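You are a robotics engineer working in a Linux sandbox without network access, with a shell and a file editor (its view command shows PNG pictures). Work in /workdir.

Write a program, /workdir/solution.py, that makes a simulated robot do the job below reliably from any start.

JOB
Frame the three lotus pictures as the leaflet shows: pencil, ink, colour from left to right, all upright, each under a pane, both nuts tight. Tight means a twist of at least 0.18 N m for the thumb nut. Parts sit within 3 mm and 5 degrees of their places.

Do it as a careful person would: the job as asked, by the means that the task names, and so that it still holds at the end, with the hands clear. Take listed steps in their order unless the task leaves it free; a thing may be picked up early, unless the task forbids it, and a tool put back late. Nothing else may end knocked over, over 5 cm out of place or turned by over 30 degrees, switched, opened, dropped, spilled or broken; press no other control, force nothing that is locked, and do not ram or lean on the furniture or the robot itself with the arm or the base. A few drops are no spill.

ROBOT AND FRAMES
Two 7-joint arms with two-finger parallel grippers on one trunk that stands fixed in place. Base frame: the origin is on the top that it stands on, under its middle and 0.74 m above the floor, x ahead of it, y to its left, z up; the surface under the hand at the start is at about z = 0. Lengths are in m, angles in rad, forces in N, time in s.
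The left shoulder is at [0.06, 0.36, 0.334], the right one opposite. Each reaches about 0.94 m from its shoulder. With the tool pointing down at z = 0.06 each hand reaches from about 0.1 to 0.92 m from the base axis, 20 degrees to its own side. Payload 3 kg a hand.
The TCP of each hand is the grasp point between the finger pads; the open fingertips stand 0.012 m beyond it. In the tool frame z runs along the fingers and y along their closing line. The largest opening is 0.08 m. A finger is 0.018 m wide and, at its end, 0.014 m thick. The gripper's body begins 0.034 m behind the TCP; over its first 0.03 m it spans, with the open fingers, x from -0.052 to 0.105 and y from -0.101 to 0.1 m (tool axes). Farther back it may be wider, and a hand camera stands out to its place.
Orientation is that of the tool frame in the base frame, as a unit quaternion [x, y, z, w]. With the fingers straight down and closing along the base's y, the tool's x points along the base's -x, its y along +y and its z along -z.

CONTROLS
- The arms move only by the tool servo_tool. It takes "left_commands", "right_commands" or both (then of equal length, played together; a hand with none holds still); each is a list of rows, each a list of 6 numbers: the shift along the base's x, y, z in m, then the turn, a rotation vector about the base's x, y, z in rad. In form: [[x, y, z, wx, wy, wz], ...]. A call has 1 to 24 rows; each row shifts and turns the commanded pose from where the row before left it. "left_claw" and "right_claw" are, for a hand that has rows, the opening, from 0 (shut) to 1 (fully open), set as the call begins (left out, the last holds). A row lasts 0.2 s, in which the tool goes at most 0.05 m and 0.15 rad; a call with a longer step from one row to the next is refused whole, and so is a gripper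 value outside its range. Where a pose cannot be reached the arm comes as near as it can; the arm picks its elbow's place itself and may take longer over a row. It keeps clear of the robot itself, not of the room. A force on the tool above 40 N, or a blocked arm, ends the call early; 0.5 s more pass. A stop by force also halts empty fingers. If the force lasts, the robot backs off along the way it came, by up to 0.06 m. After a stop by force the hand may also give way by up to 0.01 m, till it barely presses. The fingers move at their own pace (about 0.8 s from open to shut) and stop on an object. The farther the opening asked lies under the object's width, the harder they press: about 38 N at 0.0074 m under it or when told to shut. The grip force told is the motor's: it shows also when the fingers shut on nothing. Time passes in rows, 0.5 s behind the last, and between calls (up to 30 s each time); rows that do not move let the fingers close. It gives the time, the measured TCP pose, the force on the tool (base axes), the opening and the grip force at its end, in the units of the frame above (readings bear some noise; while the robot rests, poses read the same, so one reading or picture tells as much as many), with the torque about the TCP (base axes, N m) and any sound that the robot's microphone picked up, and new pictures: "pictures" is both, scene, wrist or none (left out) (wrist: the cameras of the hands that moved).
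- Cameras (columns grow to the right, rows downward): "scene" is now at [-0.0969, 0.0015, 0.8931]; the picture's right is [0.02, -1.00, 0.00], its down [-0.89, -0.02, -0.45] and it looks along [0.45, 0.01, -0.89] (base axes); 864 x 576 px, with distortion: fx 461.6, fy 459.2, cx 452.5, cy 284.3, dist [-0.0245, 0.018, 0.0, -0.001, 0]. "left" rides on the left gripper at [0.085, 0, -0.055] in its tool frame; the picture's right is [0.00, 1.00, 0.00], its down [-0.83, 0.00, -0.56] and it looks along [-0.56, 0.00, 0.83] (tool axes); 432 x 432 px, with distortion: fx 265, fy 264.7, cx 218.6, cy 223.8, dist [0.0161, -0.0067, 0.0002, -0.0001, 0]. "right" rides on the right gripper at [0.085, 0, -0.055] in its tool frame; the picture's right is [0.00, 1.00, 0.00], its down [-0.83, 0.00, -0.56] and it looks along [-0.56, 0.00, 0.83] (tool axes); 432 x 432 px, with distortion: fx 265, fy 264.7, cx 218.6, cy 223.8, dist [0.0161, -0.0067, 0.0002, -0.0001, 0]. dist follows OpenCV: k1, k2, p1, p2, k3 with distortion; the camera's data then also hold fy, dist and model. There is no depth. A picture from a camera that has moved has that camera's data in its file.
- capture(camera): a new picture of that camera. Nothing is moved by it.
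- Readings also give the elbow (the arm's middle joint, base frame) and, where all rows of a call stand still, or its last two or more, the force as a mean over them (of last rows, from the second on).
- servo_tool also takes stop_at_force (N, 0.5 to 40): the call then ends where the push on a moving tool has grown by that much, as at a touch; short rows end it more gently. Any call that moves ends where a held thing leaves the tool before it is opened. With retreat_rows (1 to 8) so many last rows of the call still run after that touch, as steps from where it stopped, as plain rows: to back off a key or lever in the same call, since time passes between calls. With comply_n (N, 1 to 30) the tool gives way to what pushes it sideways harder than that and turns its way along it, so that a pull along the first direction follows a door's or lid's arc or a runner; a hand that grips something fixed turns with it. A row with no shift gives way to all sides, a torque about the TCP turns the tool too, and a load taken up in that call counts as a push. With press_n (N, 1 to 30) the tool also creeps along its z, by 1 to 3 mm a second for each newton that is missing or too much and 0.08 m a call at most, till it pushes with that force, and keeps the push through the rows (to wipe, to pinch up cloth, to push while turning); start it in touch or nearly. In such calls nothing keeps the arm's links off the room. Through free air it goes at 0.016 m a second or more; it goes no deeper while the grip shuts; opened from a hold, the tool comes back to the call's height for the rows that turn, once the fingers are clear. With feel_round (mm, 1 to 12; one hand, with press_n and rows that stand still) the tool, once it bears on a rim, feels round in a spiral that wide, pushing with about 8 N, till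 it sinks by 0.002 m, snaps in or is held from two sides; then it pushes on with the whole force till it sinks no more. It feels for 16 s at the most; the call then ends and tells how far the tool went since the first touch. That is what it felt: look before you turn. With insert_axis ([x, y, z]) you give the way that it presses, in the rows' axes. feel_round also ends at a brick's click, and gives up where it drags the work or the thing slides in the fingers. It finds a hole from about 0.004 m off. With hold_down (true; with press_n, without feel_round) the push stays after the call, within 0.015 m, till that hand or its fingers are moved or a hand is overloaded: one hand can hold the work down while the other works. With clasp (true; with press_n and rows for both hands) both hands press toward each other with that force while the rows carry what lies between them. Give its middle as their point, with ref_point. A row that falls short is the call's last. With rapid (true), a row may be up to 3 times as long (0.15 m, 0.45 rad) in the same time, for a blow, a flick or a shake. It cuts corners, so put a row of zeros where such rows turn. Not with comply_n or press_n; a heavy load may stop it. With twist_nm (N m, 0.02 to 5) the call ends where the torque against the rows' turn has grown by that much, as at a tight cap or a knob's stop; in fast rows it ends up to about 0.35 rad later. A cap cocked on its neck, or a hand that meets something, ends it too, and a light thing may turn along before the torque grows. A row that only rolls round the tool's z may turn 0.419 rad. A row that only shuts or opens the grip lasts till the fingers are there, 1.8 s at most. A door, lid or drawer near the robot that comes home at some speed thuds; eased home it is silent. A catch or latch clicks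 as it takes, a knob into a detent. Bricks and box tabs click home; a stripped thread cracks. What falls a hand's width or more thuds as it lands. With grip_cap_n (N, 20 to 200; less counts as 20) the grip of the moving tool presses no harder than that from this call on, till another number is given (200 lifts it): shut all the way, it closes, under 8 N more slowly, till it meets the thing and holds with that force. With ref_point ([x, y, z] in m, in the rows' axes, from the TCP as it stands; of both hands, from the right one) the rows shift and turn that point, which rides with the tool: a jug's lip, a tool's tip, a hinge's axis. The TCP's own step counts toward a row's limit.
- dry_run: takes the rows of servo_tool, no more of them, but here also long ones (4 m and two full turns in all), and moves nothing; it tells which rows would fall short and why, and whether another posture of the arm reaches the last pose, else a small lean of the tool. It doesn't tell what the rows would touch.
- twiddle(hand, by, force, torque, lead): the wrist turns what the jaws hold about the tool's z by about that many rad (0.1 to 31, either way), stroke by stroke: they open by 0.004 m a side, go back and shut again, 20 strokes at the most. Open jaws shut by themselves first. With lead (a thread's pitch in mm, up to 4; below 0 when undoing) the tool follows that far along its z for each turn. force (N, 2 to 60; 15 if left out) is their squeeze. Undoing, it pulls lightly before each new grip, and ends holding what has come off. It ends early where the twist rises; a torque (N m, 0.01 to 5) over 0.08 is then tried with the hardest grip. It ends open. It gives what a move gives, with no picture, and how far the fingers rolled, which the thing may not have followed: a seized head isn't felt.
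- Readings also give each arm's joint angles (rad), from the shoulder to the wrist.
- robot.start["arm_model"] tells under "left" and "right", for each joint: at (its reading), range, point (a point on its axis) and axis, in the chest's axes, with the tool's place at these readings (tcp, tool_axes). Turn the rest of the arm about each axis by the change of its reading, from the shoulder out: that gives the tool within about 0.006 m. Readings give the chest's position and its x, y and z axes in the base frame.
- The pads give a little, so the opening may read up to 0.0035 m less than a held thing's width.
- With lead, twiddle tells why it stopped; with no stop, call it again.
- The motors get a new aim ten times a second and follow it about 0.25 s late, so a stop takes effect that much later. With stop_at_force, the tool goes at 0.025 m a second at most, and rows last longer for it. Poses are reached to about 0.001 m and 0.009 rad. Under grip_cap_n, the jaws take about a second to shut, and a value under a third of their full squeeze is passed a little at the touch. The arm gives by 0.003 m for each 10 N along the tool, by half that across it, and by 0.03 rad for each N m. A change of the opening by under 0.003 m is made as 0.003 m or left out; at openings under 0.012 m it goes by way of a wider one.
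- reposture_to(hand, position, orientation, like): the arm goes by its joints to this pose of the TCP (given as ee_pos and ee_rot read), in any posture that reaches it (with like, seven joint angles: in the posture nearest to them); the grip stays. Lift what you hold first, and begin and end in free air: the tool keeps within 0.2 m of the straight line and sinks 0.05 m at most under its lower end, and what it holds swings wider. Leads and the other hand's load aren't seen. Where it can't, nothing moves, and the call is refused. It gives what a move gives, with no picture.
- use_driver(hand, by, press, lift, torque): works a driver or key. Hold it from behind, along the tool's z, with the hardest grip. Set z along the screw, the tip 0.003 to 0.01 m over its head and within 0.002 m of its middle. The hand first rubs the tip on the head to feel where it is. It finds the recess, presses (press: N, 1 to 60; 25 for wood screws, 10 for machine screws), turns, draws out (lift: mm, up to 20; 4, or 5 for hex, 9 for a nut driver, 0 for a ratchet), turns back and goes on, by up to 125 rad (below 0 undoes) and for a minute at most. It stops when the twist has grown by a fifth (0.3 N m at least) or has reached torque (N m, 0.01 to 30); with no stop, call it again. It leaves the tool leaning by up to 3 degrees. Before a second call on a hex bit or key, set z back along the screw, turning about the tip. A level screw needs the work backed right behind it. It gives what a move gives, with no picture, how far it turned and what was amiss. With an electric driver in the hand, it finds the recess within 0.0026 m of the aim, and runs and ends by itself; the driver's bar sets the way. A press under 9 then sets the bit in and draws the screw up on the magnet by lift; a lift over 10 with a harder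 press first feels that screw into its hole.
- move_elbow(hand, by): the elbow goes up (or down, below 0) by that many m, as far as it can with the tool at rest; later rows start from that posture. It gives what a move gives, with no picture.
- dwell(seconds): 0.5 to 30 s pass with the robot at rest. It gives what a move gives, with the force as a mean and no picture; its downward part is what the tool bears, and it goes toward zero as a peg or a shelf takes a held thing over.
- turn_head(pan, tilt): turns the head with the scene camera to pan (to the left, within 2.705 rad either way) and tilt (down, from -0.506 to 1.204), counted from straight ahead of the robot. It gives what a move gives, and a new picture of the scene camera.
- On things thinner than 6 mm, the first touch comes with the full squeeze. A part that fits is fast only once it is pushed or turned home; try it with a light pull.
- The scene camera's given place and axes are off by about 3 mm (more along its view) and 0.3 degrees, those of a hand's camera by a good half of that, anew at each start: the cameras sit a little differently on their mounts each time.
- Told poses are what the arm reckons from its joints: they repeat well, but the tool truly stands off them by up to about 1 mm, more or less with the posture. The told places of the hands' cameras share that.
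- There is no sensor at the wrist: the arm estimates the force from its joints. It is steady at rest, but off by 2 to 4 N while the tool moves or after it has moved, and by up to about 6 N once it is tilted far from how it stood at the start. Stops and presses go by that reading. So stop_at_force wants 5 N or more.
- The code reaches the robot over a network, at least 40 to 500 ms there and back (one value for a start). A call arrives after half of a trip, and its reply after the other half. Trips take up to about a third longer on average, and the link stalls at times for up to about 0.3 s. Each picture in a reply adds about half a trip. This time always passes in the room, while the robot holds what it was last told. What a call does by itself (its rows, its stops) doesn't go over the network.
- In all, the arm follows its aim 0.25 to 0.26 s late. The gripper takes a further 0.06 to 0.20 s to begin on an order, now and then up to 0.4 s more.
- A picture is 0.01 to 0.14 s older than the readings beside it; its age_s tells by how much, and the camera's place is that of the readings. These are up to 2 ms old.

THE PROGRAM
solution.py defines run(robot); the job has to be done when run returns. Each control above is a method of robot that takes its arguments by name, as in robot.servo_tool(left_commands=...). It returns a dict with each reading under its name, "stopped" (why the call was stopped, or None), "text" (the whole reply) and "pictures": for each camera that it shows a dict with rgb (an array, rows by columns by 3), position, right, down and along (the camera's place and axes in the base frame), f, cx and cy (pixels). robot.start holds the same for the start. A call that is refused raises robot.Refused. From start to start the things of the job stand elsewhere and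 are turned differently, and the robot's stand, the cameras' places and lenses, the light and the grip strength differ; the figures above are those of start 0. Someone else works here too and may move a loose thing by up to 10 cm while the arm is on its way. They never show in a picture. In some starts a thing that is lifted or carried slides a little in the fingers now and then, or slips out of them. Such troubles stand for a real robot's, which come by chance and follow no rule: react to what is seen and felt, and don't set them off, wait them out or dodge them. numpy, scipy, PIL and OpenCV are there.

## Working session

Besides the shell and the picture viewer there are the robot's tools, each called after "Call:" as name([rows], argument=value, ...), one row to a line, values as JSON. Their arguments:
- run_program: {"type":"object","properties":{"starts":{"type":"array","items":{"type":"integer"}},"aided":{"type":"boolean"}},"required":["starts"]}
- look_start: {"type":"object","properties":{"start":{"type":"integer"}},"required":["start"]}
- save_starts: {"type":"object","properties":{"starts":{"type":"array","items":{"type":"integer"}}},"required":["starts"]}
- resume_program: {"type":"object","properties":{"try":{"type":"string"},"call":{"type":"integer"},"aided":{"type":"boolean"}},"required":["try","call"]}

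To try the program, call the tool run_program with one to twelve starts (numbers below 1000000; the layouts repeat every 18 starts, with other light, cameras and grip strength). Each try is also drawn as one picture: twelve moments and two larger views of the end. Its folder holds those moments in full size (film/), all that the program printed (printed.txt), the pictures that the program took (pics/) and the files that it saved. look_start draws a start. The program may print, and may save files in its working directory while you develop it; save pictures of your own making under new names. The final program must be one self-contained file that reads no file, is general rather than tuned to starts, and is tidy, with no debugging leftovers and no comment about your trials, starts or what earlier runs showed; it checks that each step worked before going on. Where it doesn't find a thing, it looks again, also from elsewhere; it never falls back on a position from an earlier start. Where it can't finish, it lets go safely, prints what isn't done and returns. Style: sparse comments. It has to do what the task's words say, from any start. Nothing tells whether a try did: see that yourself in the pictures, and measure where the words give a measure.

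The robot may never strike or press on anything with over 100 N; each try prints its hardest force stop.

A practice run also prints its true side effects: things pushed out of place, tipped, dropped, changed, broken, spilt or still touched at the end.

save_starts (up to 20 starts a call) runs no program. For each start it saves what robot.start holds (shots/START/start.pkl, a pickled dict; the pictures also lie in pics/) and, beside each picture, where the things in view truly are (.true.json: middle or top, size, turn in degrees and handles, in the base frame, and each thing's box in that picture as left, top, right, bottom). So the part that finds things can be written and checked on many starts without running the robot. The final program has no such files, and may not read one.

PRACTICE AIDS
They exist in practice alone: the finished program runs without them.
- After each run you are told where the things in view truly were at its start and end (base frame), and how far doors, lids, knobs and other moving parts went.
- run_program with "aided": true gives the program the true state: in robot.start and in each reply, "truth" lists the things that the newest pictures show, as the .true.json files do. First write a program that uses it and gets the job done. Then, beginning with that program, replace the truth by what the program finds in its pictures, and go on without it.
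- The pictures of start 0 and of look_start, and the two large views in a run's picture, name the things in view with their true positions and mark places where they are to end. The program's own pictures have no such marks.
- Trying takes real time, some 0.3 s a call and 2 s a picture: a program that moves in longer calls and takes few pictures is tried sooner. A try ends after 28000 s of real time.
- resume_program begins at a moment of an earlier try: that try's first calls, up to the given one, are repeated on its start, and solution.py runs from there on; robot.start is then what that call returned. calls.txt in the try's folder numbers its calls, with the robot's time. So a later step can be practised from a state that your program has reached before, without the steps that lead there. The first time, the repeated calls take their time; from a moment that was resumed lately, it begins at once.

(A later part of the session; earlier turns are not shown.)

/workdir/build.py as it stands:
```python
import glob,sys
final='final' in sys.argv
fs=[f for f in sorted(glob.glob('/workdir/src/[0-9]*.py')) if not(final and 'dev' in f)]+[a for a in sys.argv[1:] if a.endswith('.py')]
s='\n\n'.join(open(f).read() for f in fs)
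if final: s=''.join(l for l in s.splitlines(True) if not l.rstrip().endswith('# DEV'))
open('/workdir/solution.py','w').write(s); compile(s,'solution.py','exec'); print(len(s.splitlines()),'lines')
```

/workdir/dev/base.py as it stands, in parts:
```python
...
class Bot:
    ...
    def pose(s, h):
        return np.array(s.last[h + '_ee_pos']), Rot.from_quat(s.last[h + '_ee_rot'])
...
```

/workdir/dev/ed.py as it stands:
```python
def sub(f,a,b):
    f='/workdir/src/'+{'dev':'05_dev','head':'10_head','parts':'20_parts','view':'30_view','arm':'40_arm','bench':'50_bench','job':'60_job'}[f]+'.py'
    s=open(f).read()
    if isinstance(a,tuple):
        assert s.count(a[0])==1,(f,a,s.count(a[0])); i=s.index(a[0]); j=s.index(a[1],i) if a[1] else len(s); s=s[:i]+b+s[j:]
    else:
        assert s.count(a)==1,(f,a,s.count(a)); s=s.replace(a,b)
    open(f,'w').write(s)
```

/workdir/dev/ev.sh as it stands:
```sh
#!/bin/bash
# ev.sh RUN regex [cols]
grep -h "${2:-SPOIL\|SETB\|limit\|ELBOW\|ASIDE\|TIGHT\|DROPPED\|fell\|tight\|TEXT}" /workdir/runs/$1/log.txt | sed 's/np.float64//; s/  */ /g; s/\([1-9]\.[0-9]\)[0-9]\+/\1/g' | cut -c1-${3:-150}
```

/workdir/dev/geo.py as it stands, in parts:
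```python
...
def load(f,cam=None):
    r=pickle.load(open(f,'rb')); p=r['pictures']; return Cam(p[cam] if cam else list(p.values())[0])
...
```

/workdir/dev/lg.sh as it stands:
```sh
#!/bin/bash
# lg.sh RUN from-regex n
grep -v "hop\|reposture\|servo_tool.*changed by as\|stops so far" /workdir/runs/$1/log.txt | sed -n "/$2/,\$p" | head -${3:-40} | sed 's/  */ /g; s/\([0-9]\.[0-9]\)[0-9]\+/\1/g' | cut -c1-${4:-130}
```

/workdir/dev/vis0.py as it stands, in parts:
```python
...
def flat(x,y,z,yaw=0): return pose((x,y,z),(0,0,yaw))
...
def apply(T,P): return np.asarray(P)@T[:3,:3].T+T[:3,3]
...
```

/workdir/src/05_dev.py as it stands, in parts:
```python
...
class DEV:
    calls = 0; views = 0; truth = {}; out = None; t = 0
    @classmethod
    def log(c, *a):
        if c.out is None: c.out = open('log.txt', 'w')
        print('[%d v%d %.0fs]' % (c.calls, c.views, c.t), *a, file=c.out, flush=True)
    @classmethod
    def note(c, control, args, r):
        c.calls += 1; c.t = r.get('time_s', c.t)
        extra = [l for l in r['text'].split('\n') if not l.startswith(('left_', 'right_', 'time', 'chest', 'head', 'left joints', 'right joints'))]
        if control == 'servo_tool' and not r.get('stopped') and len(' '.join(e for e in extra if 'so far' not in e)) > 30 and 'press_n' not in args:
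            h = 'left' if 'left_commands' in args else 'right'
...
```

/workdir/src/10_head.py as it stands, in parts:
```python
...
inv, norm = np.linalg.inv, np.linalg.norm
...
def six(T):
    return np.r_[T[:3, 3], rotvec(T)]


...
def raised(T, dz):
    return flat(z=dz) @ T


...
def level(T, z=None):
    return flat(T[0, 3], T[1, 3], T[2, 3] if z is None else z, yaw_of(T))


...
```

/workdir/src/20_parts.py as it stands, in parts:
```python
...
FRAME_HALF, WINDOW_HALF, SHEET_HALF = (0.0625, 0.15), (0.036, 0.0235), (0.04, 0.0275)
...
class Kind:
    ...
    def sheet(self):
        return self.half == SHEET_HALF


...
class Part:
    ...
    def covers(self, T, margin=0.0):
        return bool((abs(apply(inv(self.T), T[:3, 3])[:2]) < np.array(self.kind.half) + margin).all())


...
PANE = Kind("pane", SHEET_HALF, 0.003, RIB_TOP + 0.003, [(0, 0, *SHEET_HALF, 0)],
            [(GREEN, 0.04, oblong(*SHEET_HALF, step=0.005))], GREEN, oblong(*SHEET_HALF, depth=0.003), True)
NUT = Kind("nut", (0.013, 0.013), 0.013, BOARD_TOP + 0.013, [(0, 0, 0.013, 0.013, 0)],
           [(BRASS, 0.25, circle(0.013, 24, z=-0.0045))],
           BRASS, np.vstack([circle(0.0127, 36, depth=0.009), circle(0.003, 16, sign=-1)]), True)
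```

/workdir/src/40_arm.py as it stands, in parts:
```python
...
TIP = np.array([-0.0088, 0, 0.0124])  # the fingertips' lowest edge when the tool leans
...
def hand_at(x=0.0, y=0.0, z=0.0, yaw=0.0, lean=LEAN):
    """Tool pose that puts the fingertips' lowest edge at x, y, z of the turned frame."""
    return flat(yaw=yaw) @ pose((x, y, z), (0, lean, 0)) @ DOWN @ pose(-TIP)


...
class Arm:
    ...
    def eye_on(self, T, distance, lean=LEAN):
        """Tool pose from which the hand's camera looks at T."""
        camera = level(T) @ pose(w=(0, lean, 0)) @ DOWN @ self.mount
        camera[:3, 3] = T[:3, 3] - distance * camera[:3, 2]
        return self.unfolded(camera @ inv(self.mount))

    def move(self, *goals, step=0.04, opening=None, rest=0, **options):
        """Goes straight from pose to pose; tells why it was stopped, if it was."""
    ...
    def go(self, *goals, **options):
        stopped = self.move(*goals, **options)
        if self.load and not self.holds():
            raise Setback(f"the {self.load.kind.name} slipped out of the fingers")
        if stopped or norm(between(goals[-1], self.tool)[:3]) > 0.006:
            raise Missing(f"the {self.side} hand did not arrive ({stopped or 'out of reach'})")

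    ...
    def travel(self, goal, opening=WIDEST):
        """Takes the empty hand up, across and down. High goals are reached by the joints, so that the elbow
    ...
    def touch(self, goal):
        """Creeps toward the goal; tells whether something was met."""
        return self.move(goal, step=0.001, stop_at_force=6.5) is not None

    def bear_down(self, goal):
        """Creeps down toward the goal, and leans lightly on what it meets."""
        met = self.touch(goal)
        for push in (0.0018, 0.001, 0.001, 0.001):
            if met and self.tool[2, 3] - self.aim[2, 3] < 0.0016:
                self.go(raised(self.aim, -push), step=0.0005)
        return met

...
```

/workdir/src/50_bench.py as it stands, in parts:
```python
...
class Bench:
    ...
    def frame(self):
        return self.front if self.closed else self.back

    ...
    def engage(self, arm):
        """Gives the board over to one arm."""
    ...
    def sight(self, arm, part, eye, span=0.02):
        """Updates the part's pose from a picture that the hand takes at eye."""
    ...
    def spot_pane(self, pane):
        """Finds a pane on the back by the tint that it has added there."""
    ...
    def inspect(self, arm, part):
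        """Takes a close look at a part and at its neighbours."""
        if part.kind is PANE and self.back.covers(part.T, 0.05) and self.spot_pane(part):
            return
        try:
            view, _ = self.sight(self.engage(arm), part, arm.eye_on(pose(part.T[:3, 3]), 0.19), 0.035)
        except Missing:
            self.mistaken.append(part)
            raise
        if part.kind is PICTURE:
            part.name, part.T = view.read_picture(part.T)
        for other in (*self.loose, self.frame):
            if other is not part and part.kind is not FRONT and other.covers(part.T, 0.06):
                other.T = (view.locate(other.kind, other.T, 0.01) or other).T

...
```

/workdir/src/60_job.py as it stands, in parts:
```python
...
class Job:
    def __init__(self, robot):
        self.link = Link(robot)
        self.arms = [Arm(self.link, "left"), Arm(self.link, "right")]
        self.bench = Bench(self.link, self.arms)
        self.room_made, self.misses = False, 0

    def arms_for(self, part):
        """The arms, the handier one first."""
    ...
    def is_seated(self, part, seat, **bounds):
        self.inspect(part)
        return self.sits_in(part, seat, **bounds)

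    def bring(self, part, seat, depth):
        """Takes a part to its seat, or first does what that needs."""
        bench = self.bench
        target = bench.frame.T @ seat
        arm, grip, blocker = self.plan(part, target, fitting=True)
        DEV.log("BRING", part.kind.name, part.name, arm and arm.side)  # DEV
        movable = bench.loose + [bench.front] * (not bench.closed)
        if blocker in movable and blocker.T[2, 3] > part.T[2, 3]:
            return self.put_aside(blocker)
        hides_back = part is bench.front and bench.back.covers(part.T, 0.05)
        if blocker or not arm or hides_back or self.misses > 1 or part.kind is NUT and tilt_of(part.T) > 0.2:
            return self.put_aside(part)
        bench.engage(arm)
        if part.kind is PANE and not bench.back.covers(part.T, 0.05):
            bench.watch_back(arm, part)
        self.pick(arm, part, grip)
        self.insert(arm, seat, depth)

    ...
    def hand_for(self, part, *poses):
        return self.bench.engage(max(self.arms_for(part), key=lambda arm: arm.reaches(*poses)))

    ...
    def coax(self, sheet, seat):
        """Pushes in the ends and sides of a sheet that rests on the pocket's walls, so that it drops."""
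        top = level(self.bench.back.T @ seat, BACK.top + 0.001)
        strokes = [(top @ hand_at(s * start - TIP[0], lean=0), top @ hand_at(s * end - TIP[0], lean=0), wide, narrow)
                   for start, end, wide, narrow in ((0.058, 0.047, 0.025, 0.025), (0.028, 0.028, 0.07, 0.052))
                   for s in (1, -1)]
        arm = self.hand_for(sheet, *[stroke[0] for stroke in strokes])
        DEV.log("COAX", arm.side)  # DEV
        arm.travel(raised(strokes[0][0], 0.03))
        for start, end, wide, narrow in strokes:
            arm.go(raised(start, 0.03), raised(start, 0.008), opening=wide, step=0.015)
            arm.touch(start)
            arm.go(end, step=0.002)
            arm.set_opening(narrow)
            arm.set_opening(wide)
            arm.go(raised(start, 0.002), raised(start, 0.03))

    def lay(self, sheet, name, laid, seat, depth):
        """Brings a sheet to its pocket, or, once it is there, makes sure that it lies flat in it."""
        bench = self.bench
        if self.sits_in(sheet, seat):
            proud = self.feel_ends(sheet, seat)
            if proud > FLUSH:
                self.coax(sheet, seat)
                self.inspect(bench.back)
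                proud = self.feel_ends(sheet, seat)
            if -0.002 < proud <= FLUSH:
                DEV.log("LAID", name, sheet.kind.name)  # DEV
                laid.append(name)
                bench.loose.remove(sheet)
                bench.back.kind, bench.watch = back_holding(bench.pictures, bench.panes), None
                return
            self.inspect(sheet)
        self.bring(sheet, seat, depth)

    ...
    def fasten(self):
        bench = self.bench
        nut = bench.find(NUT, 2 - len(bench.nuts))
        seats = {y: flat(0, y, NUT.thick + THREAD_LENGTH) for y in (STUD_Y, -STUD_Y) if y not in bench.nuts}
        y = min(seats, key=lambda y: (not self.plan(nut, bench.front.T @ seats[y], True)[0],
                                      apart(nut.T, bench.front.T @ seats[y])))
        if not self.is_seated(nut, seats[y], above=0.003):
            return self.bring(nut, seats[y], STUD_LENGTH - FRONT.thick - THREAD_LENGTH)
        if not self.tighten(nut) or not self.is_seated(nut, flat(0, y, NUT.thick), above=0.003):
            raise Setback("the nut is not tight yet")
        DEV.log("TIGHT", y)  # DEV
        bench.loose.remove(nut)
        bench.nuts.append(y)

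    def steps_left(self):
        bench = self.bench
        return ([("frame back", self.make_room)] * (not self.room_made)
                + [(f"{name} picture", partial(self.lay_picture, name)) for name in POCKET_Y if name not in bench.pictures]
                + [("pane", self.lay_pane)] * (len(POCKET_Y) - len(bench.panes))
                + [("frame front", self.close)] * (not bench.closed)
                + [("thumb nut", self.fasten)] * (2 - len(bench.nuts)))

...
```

```bash
cd /workdir && dev/ev.sh 022_start11 "SETB\|BRING\|ASIDE\|LAID\|COAX\|spotted\|tint\|proud\|fell\|at grip\|shut\|limit\|tight" 170 | tail -110; tail -30 runs/022_start11/printed.txt
```

```text
[438 v61 886s] shut 450 0.1
[438 v61 886s] SETBACK the grip missed the pane
[450 v63 904s] tint 0.707 [ 82. -175. 0. 0. 0. -26.1]
[450 v63 904s] spotted [ 84.7 -179.9 -12.4 -169.1 2.2 -26.1]
[454 v64 908s] tint 0.732 [ 82. -174. 0. 0. 0. -52.3]
[454 v64 908s] spotted [ 84.6 -178.8 -12.4 -169.0 4.5 -52.2]
[454 v64 908s] tight pane ((0.0005), 'board')
[454 v64 908s] BRING pane right
[454 v64 908s] ASIDE pane
[458 v65 913s] tint 0.738 [ 82. -173. 0. 0. 0. -78.5]
[458 v65 913s] spotted [ 84.7 -177.7 -12.4 -169.0 6.7 -78.3]
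[458 v65 913s] tight pane ((0.0005), 'board')
[463 v65 939s] at grip [ 0.39 0.01 12.4] [ -2.7 0. 12.8 500. 0. ] 0.068 0.012
[464 v65 941s] shut 452 0.3
[464 v65 941s] SETBACK the grip missed the pane
[476 v67 960s] tint 0.726 [ 81. -174. 0. 0. 0. 0.]
[476 v67 960s] spotted [ 83.6 -178.9 -12.4 -169.0 0.09 0.01]
[476 v67 960s] tight pane ((0.0005), 'board')
[476 v67 960s] BRING pane right
[476 v67 960s] ASIDE pane
[480 v68 965s] tint 0.745 [ 81. -174. 0. 0. 0. 0.]
[480 v68 965s] spotted [ 83.6 -178.8 -12.4 -169.3 0.05 0. ]
[480 v68 965s] tight pane ((0.0005), 'board')
[484 v68 989s] at grip [ 0.49 -0.28 0.57] [ -1.2 2. 12.9 600. 0. ] 0.0615 0.0
[485 v68 991s] shut 445 0.0
[485 v68 991s] SETBACK the grip missed the pane
[497 v70 1010s] tint 0.735 [ 82. -174. 0. 0. 0. 0.]
[497 v70 1010s] spotted [ 84.7 -178.8 -12.5 -169.0 0.05 0. ]
[497 v70 1010s] tight pane ((0.0005), 'board')
[497 v70 1010s] BRING pane right
[497 v70 1010s] ASIDE pane
[501 v71 1015s] tint 0.742 [ 82. -174. 0. 0. 0. 0.]
[501 v71 1015s] spotted [ 84.6 -178.8 -12.4 -169.0 0.08 0.01]
[501 v71 1015s] tight pane ((0.0005), 'board')
[505 v71 1041s] at grip [ 0.58 0.07 12.4] [ -1.2 0. 12.9 600. 0. ] 0.068 0.012
[506 v71 1043s] shut 450 0.1
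[506 v71 1043s] SETBACK the grip missed the pane
[518 v73 1061s] tint 0.730 [ 81. -172. 0. 0. 0. -52.3]
[518 v73 1061s] spotted [ 83.7 -176.7 -12.4 -168.9 4.5 -52.2]
[522 v74 1066s] tint 0.749 [ 81. -174. 0. 0. 0. 0.]
[522 v74 1066s] spotted [ 83.6 -178.8 -12.4 -169.2 0.06 0. ]
[522 v74 1066s] tight pane ((0.0005), 'board')
[522 v74 1066s] BRING pane right
[522 v74 1066s] ASIDE pane
[526 v75 1071s] tint 0.746 [ 81. -174. 0. 0. 0. 0.]
[526 v75 1071s] spotted [ 83.6 -178.8 -12.4 -169.2 0.05 0. ]
[526 v75 1071s] tight pane ((0.0005), 'board')
[529 v75 1093s] at grip [0.49 0.53 0.47] [ -1.2 2. 12.9 600. 0. ] 0.0615 0.0
[530 v75 1095s] shut 507 18.1
[531 v75 1096s] SETBACK the pane slipped out of the fingers
[533 v75 1097s] fell [ 329.1 -142.5 14.4 -169.0 -3.4 40.82]
[539 v76 1105s] tint 0.758 [ 79. -174. 0. 0. 0. 0.]
[539 v76 1105s] spotted [ 81.4 -178.8 -12.4 -169.1 0.09 0.01]
[539 v76 1105s] tight pane ((0.0005), 'board')
[539 v76 1105s] BRING pane right
[539 v76 1105s] ASIDE pane
[543 v77 1110s] tint 0.763 [ 79. -174. 0. 0. 0. 0.]
[543 v77 1110s] spotted [ 81.5 -178.8 -12.4 -169.1 0.06 0.01]
[543 v77 1110s] tight pane ((0.0005), 'board')
[547 v77 1137s] at grip [ 0.29 0.26 12.5] [ -2.7 0. 12.8 500. 0. ] 0.068 0.012
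[548 v77 1139s] shut 447 0.0
[548 v77 1139s] SETBACK the grip missed the pane
[560 v79 1158s] tint 0.779 [ 78. -173. 0. 0. 0. 52.3]
[560 v79 1158s] spotted [ 80.99 -179.1 -15.9 0.06 0.07 52.3]
[560 v79 1158s] BRING pane left
[560 v79 1158s] ASIDE pane
[564 v80 1162s] tint 0.798 [ 79. -173. 0. 0. 0. 26.1]
[564 v80 1162s] spotted [ 81.9 -178.6 -12.4 -169.0 -2.1 26.1]
[564 v80 1162s] tight pane ((0.0005), 'board')
[567 v80 1186s] at grip [-0.05 0.02 0.37] [ -2.7 0. 12.8 500. 0. ] 0.062 0.0
[568 v80 1188s] shut 445 0.0
[568 v80 1188s] SETBACK the grip missed the pane
[580 v82 1206s] tint 0.820 [ 78. -174. 0. 0. 0. 78.5]
[580 v82 1206s] spotted [ 80.98 -179.6 -12.4 -168.9 -6.5 78.3]
[584 v83 1211s] tint 0.833 [ 77. -173. 0. 0. 0. 78.5]
[584 v83 1211s] spotted [ 79.8 -179.2 -15.8 -0.1 0.09 78.5]
[584 v83 1211s] BRING pane left
[584 v83 1211s] ASIDE pane
[588 v84 1216s] tint 0.825 [ 78. -174. 0. 0. 0. 78.5]
[588 v84 1216s] spotted [ 80.88 -179.7 -12.4 -169.0 -6.5 78.3]
[588 v84 1216s] tight pane ((0.0005), 'board')
[593 v84 1240s] at grip [ 0.75 0.23 28.9] [ 8.2 -2. 12.8 500. 0. ] 0.0615 0.012
[593 v84 1240s] SETBACK something is in the way of the pane
[605 v86 1261s] tint 0.829 [ 78. -174. 0. 0. 0. 78.5]
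[605 v86 1261s] spotted [ 81.4 -181.1 -15.8 0.02 0.08 78.5]
[609 v87 1266s] tint 0.862 [ 78. -174. 0. 0. 0. 78.5]
[609 v87 1266s] spotted [ 81.3 -181.1 -15.9 -0.19 0.08 78.5]
[609 v87 1266s] BRING pane left
[609 v87 1266s] ASIDE pane
[613 v88 1270s] tint 0.860 [ 78. -174. 0. 0. 0. 78.5]
[613 v88 1270s] spotted [ 81.2 -181.0 -15.9 0.01 0.09 78.5]
[619 v88 1286s] at grip [ 0.92 0.87 14.4 ] [ -1.2 -2. 10.1 -0. 3141.5] 0.0615 0.0
[619 v88 1286s] SETBACK something is in the way of the pane
[631 v90 1309s] tint 0.893 [ 76. -174. 0. 0. 0. 104.7]
[631 v90 1309s] spotted [ 78.9 -180.18 -15.8 0.09 0.07 104.7]
[631 v90 1309s] BRING pane left
[631 v90 1309s] ASIDE pane
[635 v91 1314s] tint 0.923 [ 77. -174. 0. 0. 0. 78.5]
[635 v91 1314s] spotted [ 79.8 -179.7 -12.4 -169.0 -6.6 78.3]
[635 v91 1314s] tight pane ((0.0005), 'board')
[640 v91 1340s] at grip [ 1.0 -0.22 28.1] [ 8.2 0. 12.8 500. 0. ] 0.068 0.012
[640 v91 1340s] SETBACK something is in the way of the pane
[652 v93 1359s] tint 0.811 [ 77. -174. 0. 0. 0. 130.9]
[652 v93 1359s] spotted [ 79.9 -180.2 -15.9 -0.07 0.06 130.9 ]
[652 v93 1359s] BRING pane left
[652 v93 1359s] ASIDE pane
[656 v94 1364s] tint 0.830 [ 77. -174. 0. 0. 0. 130.9]
[656 v94 1364s] spotted [ 79.8 -180.23 -15.9 -0.17 0.08 130.9 ]
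[661 v94 1376s] at grip [0.11 0.42 2. ] [ 9.7 2. 12.9 600. 0. ] 0.0615 0.0
[662 v94 1377s] shut 546 19.7
Setback: the picture slipped out of the fingers
Setback: the left hand did not arrive (stopped in row 6 (left hand): the force on the tool passed its limit at 40 N (the readings are from after the stop); the commanded pose is now the measured one)
Setback: the pane slipped out of the fingers
Setback: the grip missed the pane
Setback: the grip missed the pane
Setback: the grip missed the pane
Setback: the grip missed the pane
Setback: the grip missed the pane
Setback: the grip missed the pane
Setback: the grip missed the pane
Setback: the pane slipped out of the fingers
Setback: the grip missed the pane
Setback: the grip missed the pane
Setback: the grip missed the pane
Setback: the grip missed the pane
Setback: the pane slipped out of the fingers
Setback: the grip missed the pane
Setback: the grip missed the pane
Setback: something is in the way of the pane
Setback: something is in the way of the pane
Setback: something is in the way of the pane
Not done: pane, pane, frame front, thumb nut, thumb nut
```

```bash
cd /workdir && for r in runs/019* runs/020* runs/021* runs/022*; do r=$(basename $r); echo == $r; grep -B6 "SETBACK.*slipped" runs/$r/log.txt | grep "shut \|SETB\|hold\|leaves\|left the\|servo_tool" | sed 's/  */ /g' | cut -c1-170 | awk '/shut/{s=$0} /SETB/{print s " || " prev " || " $0; s=""} {prev=$0}' | sed 's/F \[.*w 0/w 0/; s/SETBACK the//; s/slipped out.*//' | cut -c1-200; done
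```

```text
== 019_start0
[115 v22 219s] shut 0.054 17.9 || [117 v22 224s] servo_tool left [328.4 220.4 50.9] w 0.0463 stopped in row 10 (left hand): the held thing left the tool; the commande || [117 v22 224s]  picture 
[192 v32 389s] shut 0.054 17.9 || [194 v32 393s] servo_tool left [342.1 121.2 50.5] w 0.0461 stopped in row 12 (left hand): the held thing left the tool; the commanded || [194 v32 393s]  picture 
[253 v39 500s] shut 0.054 18.0 || [255 v39 504s] servo_tool right [335.3 -87.9 50.5] w 0.0455 stopped in row 10 (right hand): the held thing left the tool; the comm || [255 v39 504s]  pane 
[381 v53 758s] shut 0.054 17.6 || [383 v53 763s] servo_tool right [ 343.3 -107.6 50. ] w 0.0455 stopped in row 14 (right hand): the held thing left the tool; the co || [383 v53 763s]  pane 
== 019_start1
[146 v26 221s] shut 0.054 17.2 || [151 v27 231s] servo_tool left [266.1 -47.6 49.5] w 0.046 stopped in row 1 (left hand): the held thing left the tool; the commanded || [151 v27 231s]  picture 
== 019_start3
== 019_start4
== 019_start5
== 019_start6
== 020_start0
[283 v40 526s] shut 542 16.8 || [285 v40 529s] servo_tool right [ 301.1 -241.4 41.7] w 0.0445 stopped in row 5 (right hand): the held thing left the tool; the comma || [285 v40 529s]  pane 
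[745 v107 1464s] shut 326 37.6 || [746 v107 1466s] servo_tool left [444. 72.5 42.2] w 0.0227 stopped in row 3 (left hand): the held thing left the tool; the commanded  || [746 v107 1466s]  front 
== 020_start1
[155 v26 224s] shut 540 16.5 || [160 v27 233s] servo_tool left [283.4 -48.3 72. ] w 0.0464 stopped in row 6 (left hand): the held thing left the tool; the commanded || [160 v27 233s]  picture 
[789 v102 1209s] shut 327 43.8 || [791 v102 1213s] servo_tool left [392.1 71.9 50.6] w 0.0224 stopped in row 5 (left hand): the held thing left the tool; the commanded || [791 v102 1213s]  front 
== 020_start3
== 020_start5
== 021_start0
[152 v26 290s] shut 542 17.3 || [157 v27 302s] servo_tool left [288.6 -47.5 71.5] w 0.0454 stopped in row 6 (left hand): the held thing left the tool; the commanded  || [157 v27 302s]  picture 
[217 v35 413s] shut 540 17.5 || [222 v36 424s] servo_tool right [266.6 111.8 71.2] w 0.0473 stopped in row 8 (right hand): the held thing left the tool; the commanded || [222 v36 424s]  pane 
== 021_start7
== 021_start8
[71 v18 114s] shut 540 18.1 || [73 v18 117s] servo_tool left [337.2 239.1 43.5] w 0.0461 stopped in row 5 (left hand): the held thing left the tool; the command || [73 v18 117s]  picture 
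[158 v28 251s] shut 540 17.4 || [161 v28 256s] servo_tool left [334.7 130.2 50.5] w 0.038 stopped in row 8 (left hand): the held thing left the tool; the commanded p || [161 v28 256s]  picture 
[174 v30 274s] shut 540 17.6 || [177 v30 280s] servo_tool left [334.3 4.9 48.6] w 0.0461 stopped in row 11 (left hand): the held thing left the tool; the commanded p || [177 v30 280s]  picture 
== 021_start9
[111 v22 166s] shut 541 17.3 || [122 v23 184s] servo_tool left [253.9 -86.8 42.2] w 0.0416 stopped in row 5 (left hand): the held thing left the tool; the commanded  || [122 v23 184s]  picture 
[195 v32 296s] shut 541 17.6 || [198 v32 302s] servo_tool right [335.2 -49.6 49.4] w 0.0446 stopped in row 15 (right hand): the held thing left the tool; the com || [198 v32 302s]  pane 
[256 v37 390s] shut 541 18.1 || [259 v37 395s] servo_tool right [ 347.6 -200.8 49.5] w 0.0446 stopped in row 6 (right hand): the held thing left the tool; the comm || [259 v37 395s]  pane 
[309 v42 470s] shut 541 17.6 || [312 v42 476s] servo_tool right [ 347.4 -198.7 50.8] w 0.0472 stopped in row 6 (right hand): the held thing left the tool; the co || [312 v42 476s]  pane 
== 022_start10
== 022_start11
[131 v23 210s] shut 541 18.4 || [136 v24 220s] servo_tool left [238.8 -47.3 71.4] w 0.0455 stopped in row 7 (left hand): the held thing left the tool; the comman || [136 v24 220s]  picture 
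[239 v34 389s] shut 541 19.1 || [242 v34 394s] servo_tool right [325.6 -94.8 50.4] w 0.0494 stopped in row 6 (right hand): the held thing left the tool; the comman || [242 v34 394s]  pane 
[421 v59 844s] shut 512 19.1 || [422 v59 845s] servo_tool right [ 329.2 -137.2 28.8] w 0.0447 stopped in row 3 (right hand): the held thing left the tool; the comman || [422 v59 845s]  pane 
[530 v75 1095s] shut 507 18.1 || [531 v75 1096s] servo_tool right [ 328.9 -139.4 28.6] w 0.0463 stopped in row 3 (right hand): the held thing left the tool; the comma || [531 v75 1096s]  pane 
== 022_start12
== 022_start13
```

```bash
cd /workdir && dev/lg.sh 022_start11 "COAX" 60 170; ls runs/022_start11 | head -20; grep -n "" runs/022_start11/calls.txt | sed -n '1,3p'
```

```text
[153 v25 245s] COAX left
[164 v25 264s] servo_tool left [189.2 -49.2 40.1] F [-0.5, -0.5, 0.0] [ 0.1 -0.0 -0.1] w 0.0 stopped in row 6 (left hand): the force on the tool passed its limit at 40 N 
[164 v25 264s] SETBACK the left hand did not arrive (stopped in row 6 (left hand): the force on the tool passed its limit at 40 N (the readings are from after the stop); 
[172 v26 275s] scene board 0.6 (324 38 2)
[172 v26 275s] scene back 0.6 (236 34 4)
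[172 v26 275s] scene front 0.7 (400 42 2)
[172 v26 275s] found colour 0.9 (243 -47 2)
[172 v26 275s] found nut 0.8 (357 -258 2)
[172 v26 275s] found nut 0.8 (377 404 2)
[172 v26 275s] found pane 0.8 (248 -181 2)
[172 v26 275s] found pane 0.8 (252 -285 2)
[172 v26 275s] found pane 0.8 (377 -175 2)
[176 v27 284s] sight right picture [241.2 -46.8 23.9 -0. 0. 47.3] moved [-2.6 1. 4.9 -0. 0. 0.9] 1.0
[176 v27 284s] off picture 0.3 [0.0 0.0 0.0 0.0]
[185 v27 302s] proud [-0. -0.]
[185 v27 302s] LAID colour picture
[189 v28 308s] sight right pane [ 375.8 -176.2 17.9 0. -0. 45.4] moved [-2.1 -0.5 -0.0 0. -0. -0.9] 1.0
[189 v28 308s] BRING pane right
[193 v29 314s] sight right back [237.2 33.1 26.9 -0.0 -0.0 48.6] moved [ 0.1 -0.2 0.0 -0.2 -0.0 -0.0] 0.9
[195 v30 317s] sight right pane [ 376.0 -175.9 17.8 0.0 0.0 44.3] moved [ 0.2 0.2 -0.0 0.0 0.0 -1.1] 1.0
[197 v30 322s] at grip [-0.0 0.5 -0.2] [ -2.7 0. 12. 500. 0. ] 0.0 0.0
[198 v30 324s] shut 541 19.3
[202 v31 331s] hold [-0.7 0.7 0.4 1.0 -2.2 -0.5] 1.0 28
[202 v31 331s] frame again [-0.1 -0.1 -0.0 -0.1 0.0 0.5] 1.0 33
[212 v31 346s] seated pane [ 0.3 0.6 0.4 -0.8 0.3 -4.9]
[214 v31 349s] off pane 0.7 [0.5 0.5 0.5 0.5]
[214 v31 349s] off pane 0.7 [0.5 0.5 0.5 0.5]
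[226 v31 370s] proud [-0.1 -0.2]
[226 v31 370s] LAID pencil pane
[230 v32 375s] sight right pane [ 245.9 -181.5 17.9 0. 0.0 46.3] moved [-2.2 0.2 -0.0 0. 0.0 -0.0] 1.0
[230 v32 375s] BRING pane right
[234 v33 379s] sight right back [237.3 35.4 26.9 0.0 -0.0 48.5] moved [ 0.1 2.3 0.0 0.2 -0.0 -0.7] 0.9
[236 v34 382s] sight right pane [ 246.1 -181.4 17.9 0.0 0.0 44.3] moved [ 0.2 0.0 0.0 0.0 0.0 -2. ] 1.0
[238 v34 387s] at grip [ 0.4 -0.6 0.3] [ -2.7 0. 12. 500. 0. ] 0.0 0.0
[239 v34 389s] shut 541 19.1
[242 v34 394s] servo_tool right [325.6 -94.8 50.4] F [1.2, -1.6, 1.6] [ 0.0 -0.0 -0.2] w 0.0 stopped in row 6 (right hand): the held thing left the tool; the commanded po
[242 v34 394s] SETBACK the pane slipped out of the fingers
[244 v34 396s] fell [328.0 -94.2 29.1 -0.7 34.7 44.8]
[250 v35 403s] sight right back [237.2 35.2 26.9 0.1 -0.0 48.7] moved [-0.1 -0.1 -0.0 0.0 -0.0 0.2] 0.9
[250 v35 403s] tint 0.7 [ 81. -165. 0. 0. 0. -104.7]
[250 v35 403s] spotted [ 82.1 -168.7 -5.5 463.6 -12.6 -102.8]
[250 v35 403s] tight pane (np.float64(0.0), 'board')
[250 v35 403s] BRING pane right
[250 v35 403s] ASIDE pane
[254 v36 408s] sight right back [237.3 35.3 26.8 0.0 -0.1 48.6] moved [ 0.1 0.1 -0.0 -0.1 -0.0 -0.1] 0.9
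[254 v36 408s] tint 0.7 [ 81. -165. 0. 0. 0. -104.7]
[254 v36 408s] spotted [ 82.2 -168.8 -5.5 463.8 -12.3 -102.8]
[254 v36 408s] tight pane (np.float64(0.0), 'board')
[260 v36 445s] at grip [-0.0 -0.1 1.3] [ -4.5 2. 11.8 0. 3117.0] 0.0 0.0
[261 v36 447s] shut 450 0.8
[261 v36 447s] SETBACK the grip missed the pane
[269 v37 458s] scene board 0.6 (324 38 2)
[269 v37 458s] scene back 0.7 (236 36 2)
[269 v37 458s] scene front 0.7 (400 42 2)
[269 v37 458s] found nut 0.8 (357 -258 2)
[269 v37 458s] found nut 0.8 (377 404 2)
[269 v37 458s] found pane 0.8 (252 -285 2)
[273 v38 469s] sight right back [237.2 35.5 26.9 0.0 -0.0 48.7] moved [ 1.2 -0.4 -0.1 0.0 -0.0 -0.5] 0.9
[273 v38 469s] tint 0.7 [ 82. -167. 0. 0. 0. -104.7]
[273 v38 469s] spotted [ 83.4 -170.6 -5.6 389.6 46.0 -103.3]
calls.txt
d035.png
d036.png
d038.png
d039.png
d041.png
d042.png
d043.png
d045.png
d046.png
d048.png
d049.png
d051.png
d052.png
d054.png
d055.png
d057.png
d058.png
d059.png
d060.png
1:1 0.8 s servo_tool
2:2 1.7 s servo_tool
3:3 2.6 s servo_tool
```

```bash
cd /workdir && cp -r src src_old4 && cd dev && cat > e1.py <<'EOF'
from ed import sub
sub('dev', ("    @classmethod\n    def lifted", None), '''    ZONE = {}; job = None; zone = None; ROWS = (4, 34)
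    @classmethod
    def lifted(c, arm):
        c.arm = arm; c.left = c.zone = None; k = arm.load.kind.name; key = (k, len(c.job.steps_left()))
        if c.drops >= c.MOST or c.seen[key] >= c.EACH: return
        if k in c.ZONE and not c.job.bench.back.covers(arm.load.T, 0.035): c.zone = c.rng.uniform(*c.ZONE[k]); c.seen[key] += 1
        elif c.rng.random() < c.DROP.get(k, 0): c.left = int(c.rng.integers(*c.ROWS)); c.seen[key] += 1
    import collections; seen = collections.Counter(); EACH = 1
    @classmethod
    def robot(c, robot):
        plain = robot.servo_tool
        def servo_tool(**a):
            if c.left is None and c.zone is None or not c.arm.load: return plain(**a)
            h = c.arm.side; rows = a[h + '_commands']
            if c.zone is not None:
                p = (c.arm.tool @ c.arm.hold)[:3, 3] + np.cumsum([[0] * 6] + rows, 0)[:, :3]
                y = abs(apply(inv(c.job.bench.back.T), p)[:, 1]); i = int(np.argmax(y < c.zone))
                if i == 0: return plain(**a)
                rows = rows[:i - 1] + [(np.array(rows[i - 1]) * (y[i - 1] - c.zone) / (y[i - 1] - y[i])).tolist()]
            elif len(rows) < c.left or 'stop_at_force' in a:
                c.left -= len(rows); c.left = None if 'stop_at_force' in a else c.left
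                return plain(**a)
            else: rows = rows[:c.left]
            plain(**dict(a, **{h + '_commands': rows})); c.left = c.zone = None; c.drops += 1
            plain(**{h + '_commands': [[0] * 6], h + '_claw': (c.arm.grip.width + 0.012) / 0.08})
            r = plain(**{h + '_commands': [[0] * 6]}); c.calls += 2
            c.log('DROPPED', c.arm.load.kind.name, six(inv(c.job.bench.back.T) @ c.arm.tool @ c.arm.hold) * 1e3)
            return dict(r, stopped='dev drop')
        robot.servo_tool = servo_tool
''')
sub('job', "        self.room_made, self.misses = False, 0\n", "        self.room_made, self.misses = False, 0\n        DEV.job = self  # DEV\n")
sub('job', '''            arm.go(raised(start, 0.03), raised(start, 0.008), opening=wide, step=0.015)
            arm.touch(start)
            arm.go(end, step=0.002)
''', '''            arm.go(raised(start, 0.03), raised(start, 0.008), opening=wide, step=0.015)
            arm.touch(start)
            arm.touch(end)
''')
sub('job', '''    def lay(self, sheet''', '''    def lever(self, sheet):
        """Presses down the upper side of a leaning sheet, which lifts the lower, and draws it onto its support."""
        uphill = np.sign(sheet.T[2, 1]) * sheet.T[:3, 1]
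        edge = pose(sheet.T[:3, 3] + SHEET_HALF[1] * uphill) @ hand_at(-TIP[0], lean=0)
        arm = self.hand_for(sheet, edge)
        DEV.log("LEVER", arm.side, six(edge)[:3] * 1e3)  # DEV
        arm.travel(raised(edge, 0.025), opening=0)
        arm.go(raised(edge, 0.012), step=0.004)
        arm.bear_down(raised(edge, -0.012))
        draw = flat(*(0.045 * uphill[:2] / norm(uphill[:2])))
        arm.move(draw @ arm.aim, step=0.002, press_n=6)
        arm.go(raised(arm.tool, 0.02), step=0.005)
        sheet.T = draw @ level(sheet.T, edge[2, 3] - TIP[2])

    def lay(self, sheet''')
sub('job', '''        target = bench.frame.T @ seat
        arm, grip''', '''        if part.kind.sheet and abs(part.T[2, 1]) > 0.27:
            return self.lever(part)
        target = bench.frame.T @ seat
        arm, grip''')
sub('bench', '''        if part.kind is PANE and self.back.covers(part.T, 0.05) and self.spot_pane(part):
            return
        try:
            view, _ = self.sight(self.engage(arm), part, arm.eye_on(pose(part.T[:3, 3]), 0.19), 0.035)
        except Missing:
            self.mistaken.append(part)
''', '''        spotted = part.kind is PANE and self.back.covers(part.T, 0.05) and self.spot_pane(part)
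        if spotted and abs(apply(inv(self.back.T), part.T[:3, 3])[1]) < FRAME_HALF[1]:
            return
        try:
            view, _ = self.sight(self.engage(arm), part, arm.eye_on(pose(part.T[:3, 3]), 0.19), 0.035)
        except Missing:
            if spotted:
                return
            self.mistaken.append(part)
''')
sub('job', "not self.is_seated(nut, flat(0, y, NUT.thick), above=0.003)", "not self.is_seated(nut, flat(0, y, NUT.thick), above=0.0045)")
EOF
python e1.py && cat > x_zone.py <<'EOF'
DEV.ZONE = {'pane': (0.153, 0.175), 'picture': (0.153, 0.175)}
EOF
cd .. && python build.py dev/x_zone.py
```

```text
1327 lines
```

Call:
run_program(starts=[14,15])

```text
start 14: the program ran to its end; ended at 2175 s after 1248 calls; force stops 1, the hardest at 41 N; side effects: none; picture: runs/023_start14/film.png
truly, at the start (base frame, m): frame back middle [0.251, 0.076, 0.029], turned -90.0 degrees; pencil picture middle [0.382, 0.29, 0.017], turned -90.0 degrees; acrylic pane middle [0.38, -0.14, 0.017], turned -90.0 degrees; ink picture middle [0.253, 0.396, 0.017], turned -90.0 degrees; acrylic pane middle [0.25, -0.244, 0.017], turned -90.0 degrees; colour picture middle [0.252, 0.291, 0.017], turned -90.0 degrees; acrylic pane middle [0.25, -0.139, 0.017], turned -90.0 degrees; frame front middle [0.416, 0.075, 0.02], turned -90.0 degrees; thumb nut middle [0.339, 0.381, 0.015], turned -155.0 degrees; thumb nut middle [0.419, -0.199, 0.015], turned -176.0 degrees; framing leaflet middle [0.626, 0.111, 0.133], turned -88.0 degrees; framing board middle [0.336, 0.075, 0.008], turned -90.0 degrees
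truly, at the end (base frame, m): frame back middle [0.192, 0.074, 0.03], turned -132.0 degrees; pencil picture middle [0.245, 0.133, 0.026], turned -132.0 degrees; acrylic pane middle [0.245, 0.133, 0.03], turned -132.0 degrees; ink picture middle [0.191, 0.074, 0.023], turned -132.0 degrees; acrylic pane middle [0.124, 0.02, 0.026], turned -133.0 degrees; colour picture middle [0.139, 0.014, 0.02], turned -132.0 degrees; acrylic pane middle [0.191, 0.074, 0.026], turned -132.0 degrees; frame front middle [0.15, 0.143, 0.03], turned -166.0 degrees; thumb nut middle [0.02, 0.112, 0.032], turned 65.0 degrees; thumb nut middle [0.278, 0.173, 0.052], turned 48.0 degrees; framing leaflet middle [0.626, 0.111, 0.133], turned -88.0 degrees
Setback: the picture slipped out of the fingers
Setback: the picture slipped out of the fingers
Setback: the picture slipped out of the fingers
Setback: the grip missed the pane
Setback: the pane slipped out of the fingers
Setback: the grip missed the pane
Setback: the pane slipped out of the fingers
Setback: the pane sits badly in the hand
Setback: the pane slipped out of the fingers
Setback: the pane is not seen in the hand
Setback: the frame is not where it was
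Setback: the left hand did not arrive (stopped in row 4 (left hand): the force on the tool passed its limit at 41 N (the readings are from after the stop); the commanded pose is now the measured one)
Setback: the frame is not where it was
Setback: the frame is not where it was
Setback: the nut is not where it was
Setback: the frame is not where it was
Setback: the left hand did not arrive (out of reach)
Setback: the nut is not where it was
Setback: the frame is not where it was
Setback: the right hand did not arrive (out of reach)
Setback: the right hand did not arrive (out of reach)
Setback: the right hand did not arrive (out of reach)
Setback: the right hand did not arrive (out of reach)
Setback: the right hand did not arrive (out of reach)
Setback: the right hand did not arrive (out of reach)
Setback: the right hand did not arrive (out of reach)
Not done: thumb nut

start 15: the program ran to its end; ended at 1488 s after 751 calls; force stops 0; side effects: none; picture: runs/023_start15/film.png
truly, at the start (base frame, m): frame back middle [0.224, 0.036, 0.029], turned -108.0 degrees; pencil picture middle [0.387, 0.244, 0.017], turned -90.0 degrees; acrylic pane middle [0.39, -0.186, 0.017], turned -90.0 degrees; ink picture middle [0.257, 0.348, 0.017], turned -90.0 degrees; acrylic pane middle [0.261, -0.292, 0.017], turned -90.0 degrees; colour picture middle [0.257, 0.243, 0.017], turned -90.0 degrees; acrylic pane middle [0.26, -0.187, 0.017], turned -90.0 degrees; frame front middle [0.424, 0.029, 0.02], turned -90.0 degrees; thumb nut middle [0.337, 0.346, 0.015], turned 49.0 degrees; thumb nut middle [0.429, -0.278, 0.015], turned 143.0 degrees; framing leaflet middle [0.625, 0.032, 0.133], turned -90.0 degrees; framing board middle [0.344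, 0.028, 0.008], turned -90.0 degrees
truly, at the end (base frame, m): frame back middle [0.259, 0.025, 0.029], turned -91.0 degrees; pencil picture middle [0.261, 0.104, 0.022], turned -91.0 degrees; acrylic pane middle [0.261, 0.104, 0.026], turned -91.0 degrees; ink picture middle [0.259, 0.024, 0.022], turned -91.0 degrees; acrylic pane middle [0.257, -0.055, 0.026], turned -91.0 degrees; colour picture middle [0.257, -0.055, 0.022], turned -91.0 degrees; acrylic pane middle [0.259, 0.024, 0.026], turned -91.0 degrees; frame front middle [0.259, 0.025, 0.032], turned -91.0 degrees; thumb nut middle [0.262, 0.157, 0.044], turned 31.0 degrees; thumb nut middle [0.256, -0.107, 0.044], turned 131.0 degrees
Setback: the picture slipped out of the fingers
Setback: the picture slipped out of the fingers
Setback: the picture sits badly in the hand
Setback: the picture slipped out of the fingers
Setback: the picture is not seen in the hand
Setback: the pane slipped out of the fingers
Setback: the pane slipped out of the fingers
Setback: the grip missed the pane
Setback: the grip missed the pane
Setback: the pane slipped out of the fingers
Setback: the pane slipped out of the fingers
Setback: the pane slipped out of the fingers
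The pictures are framed.
```

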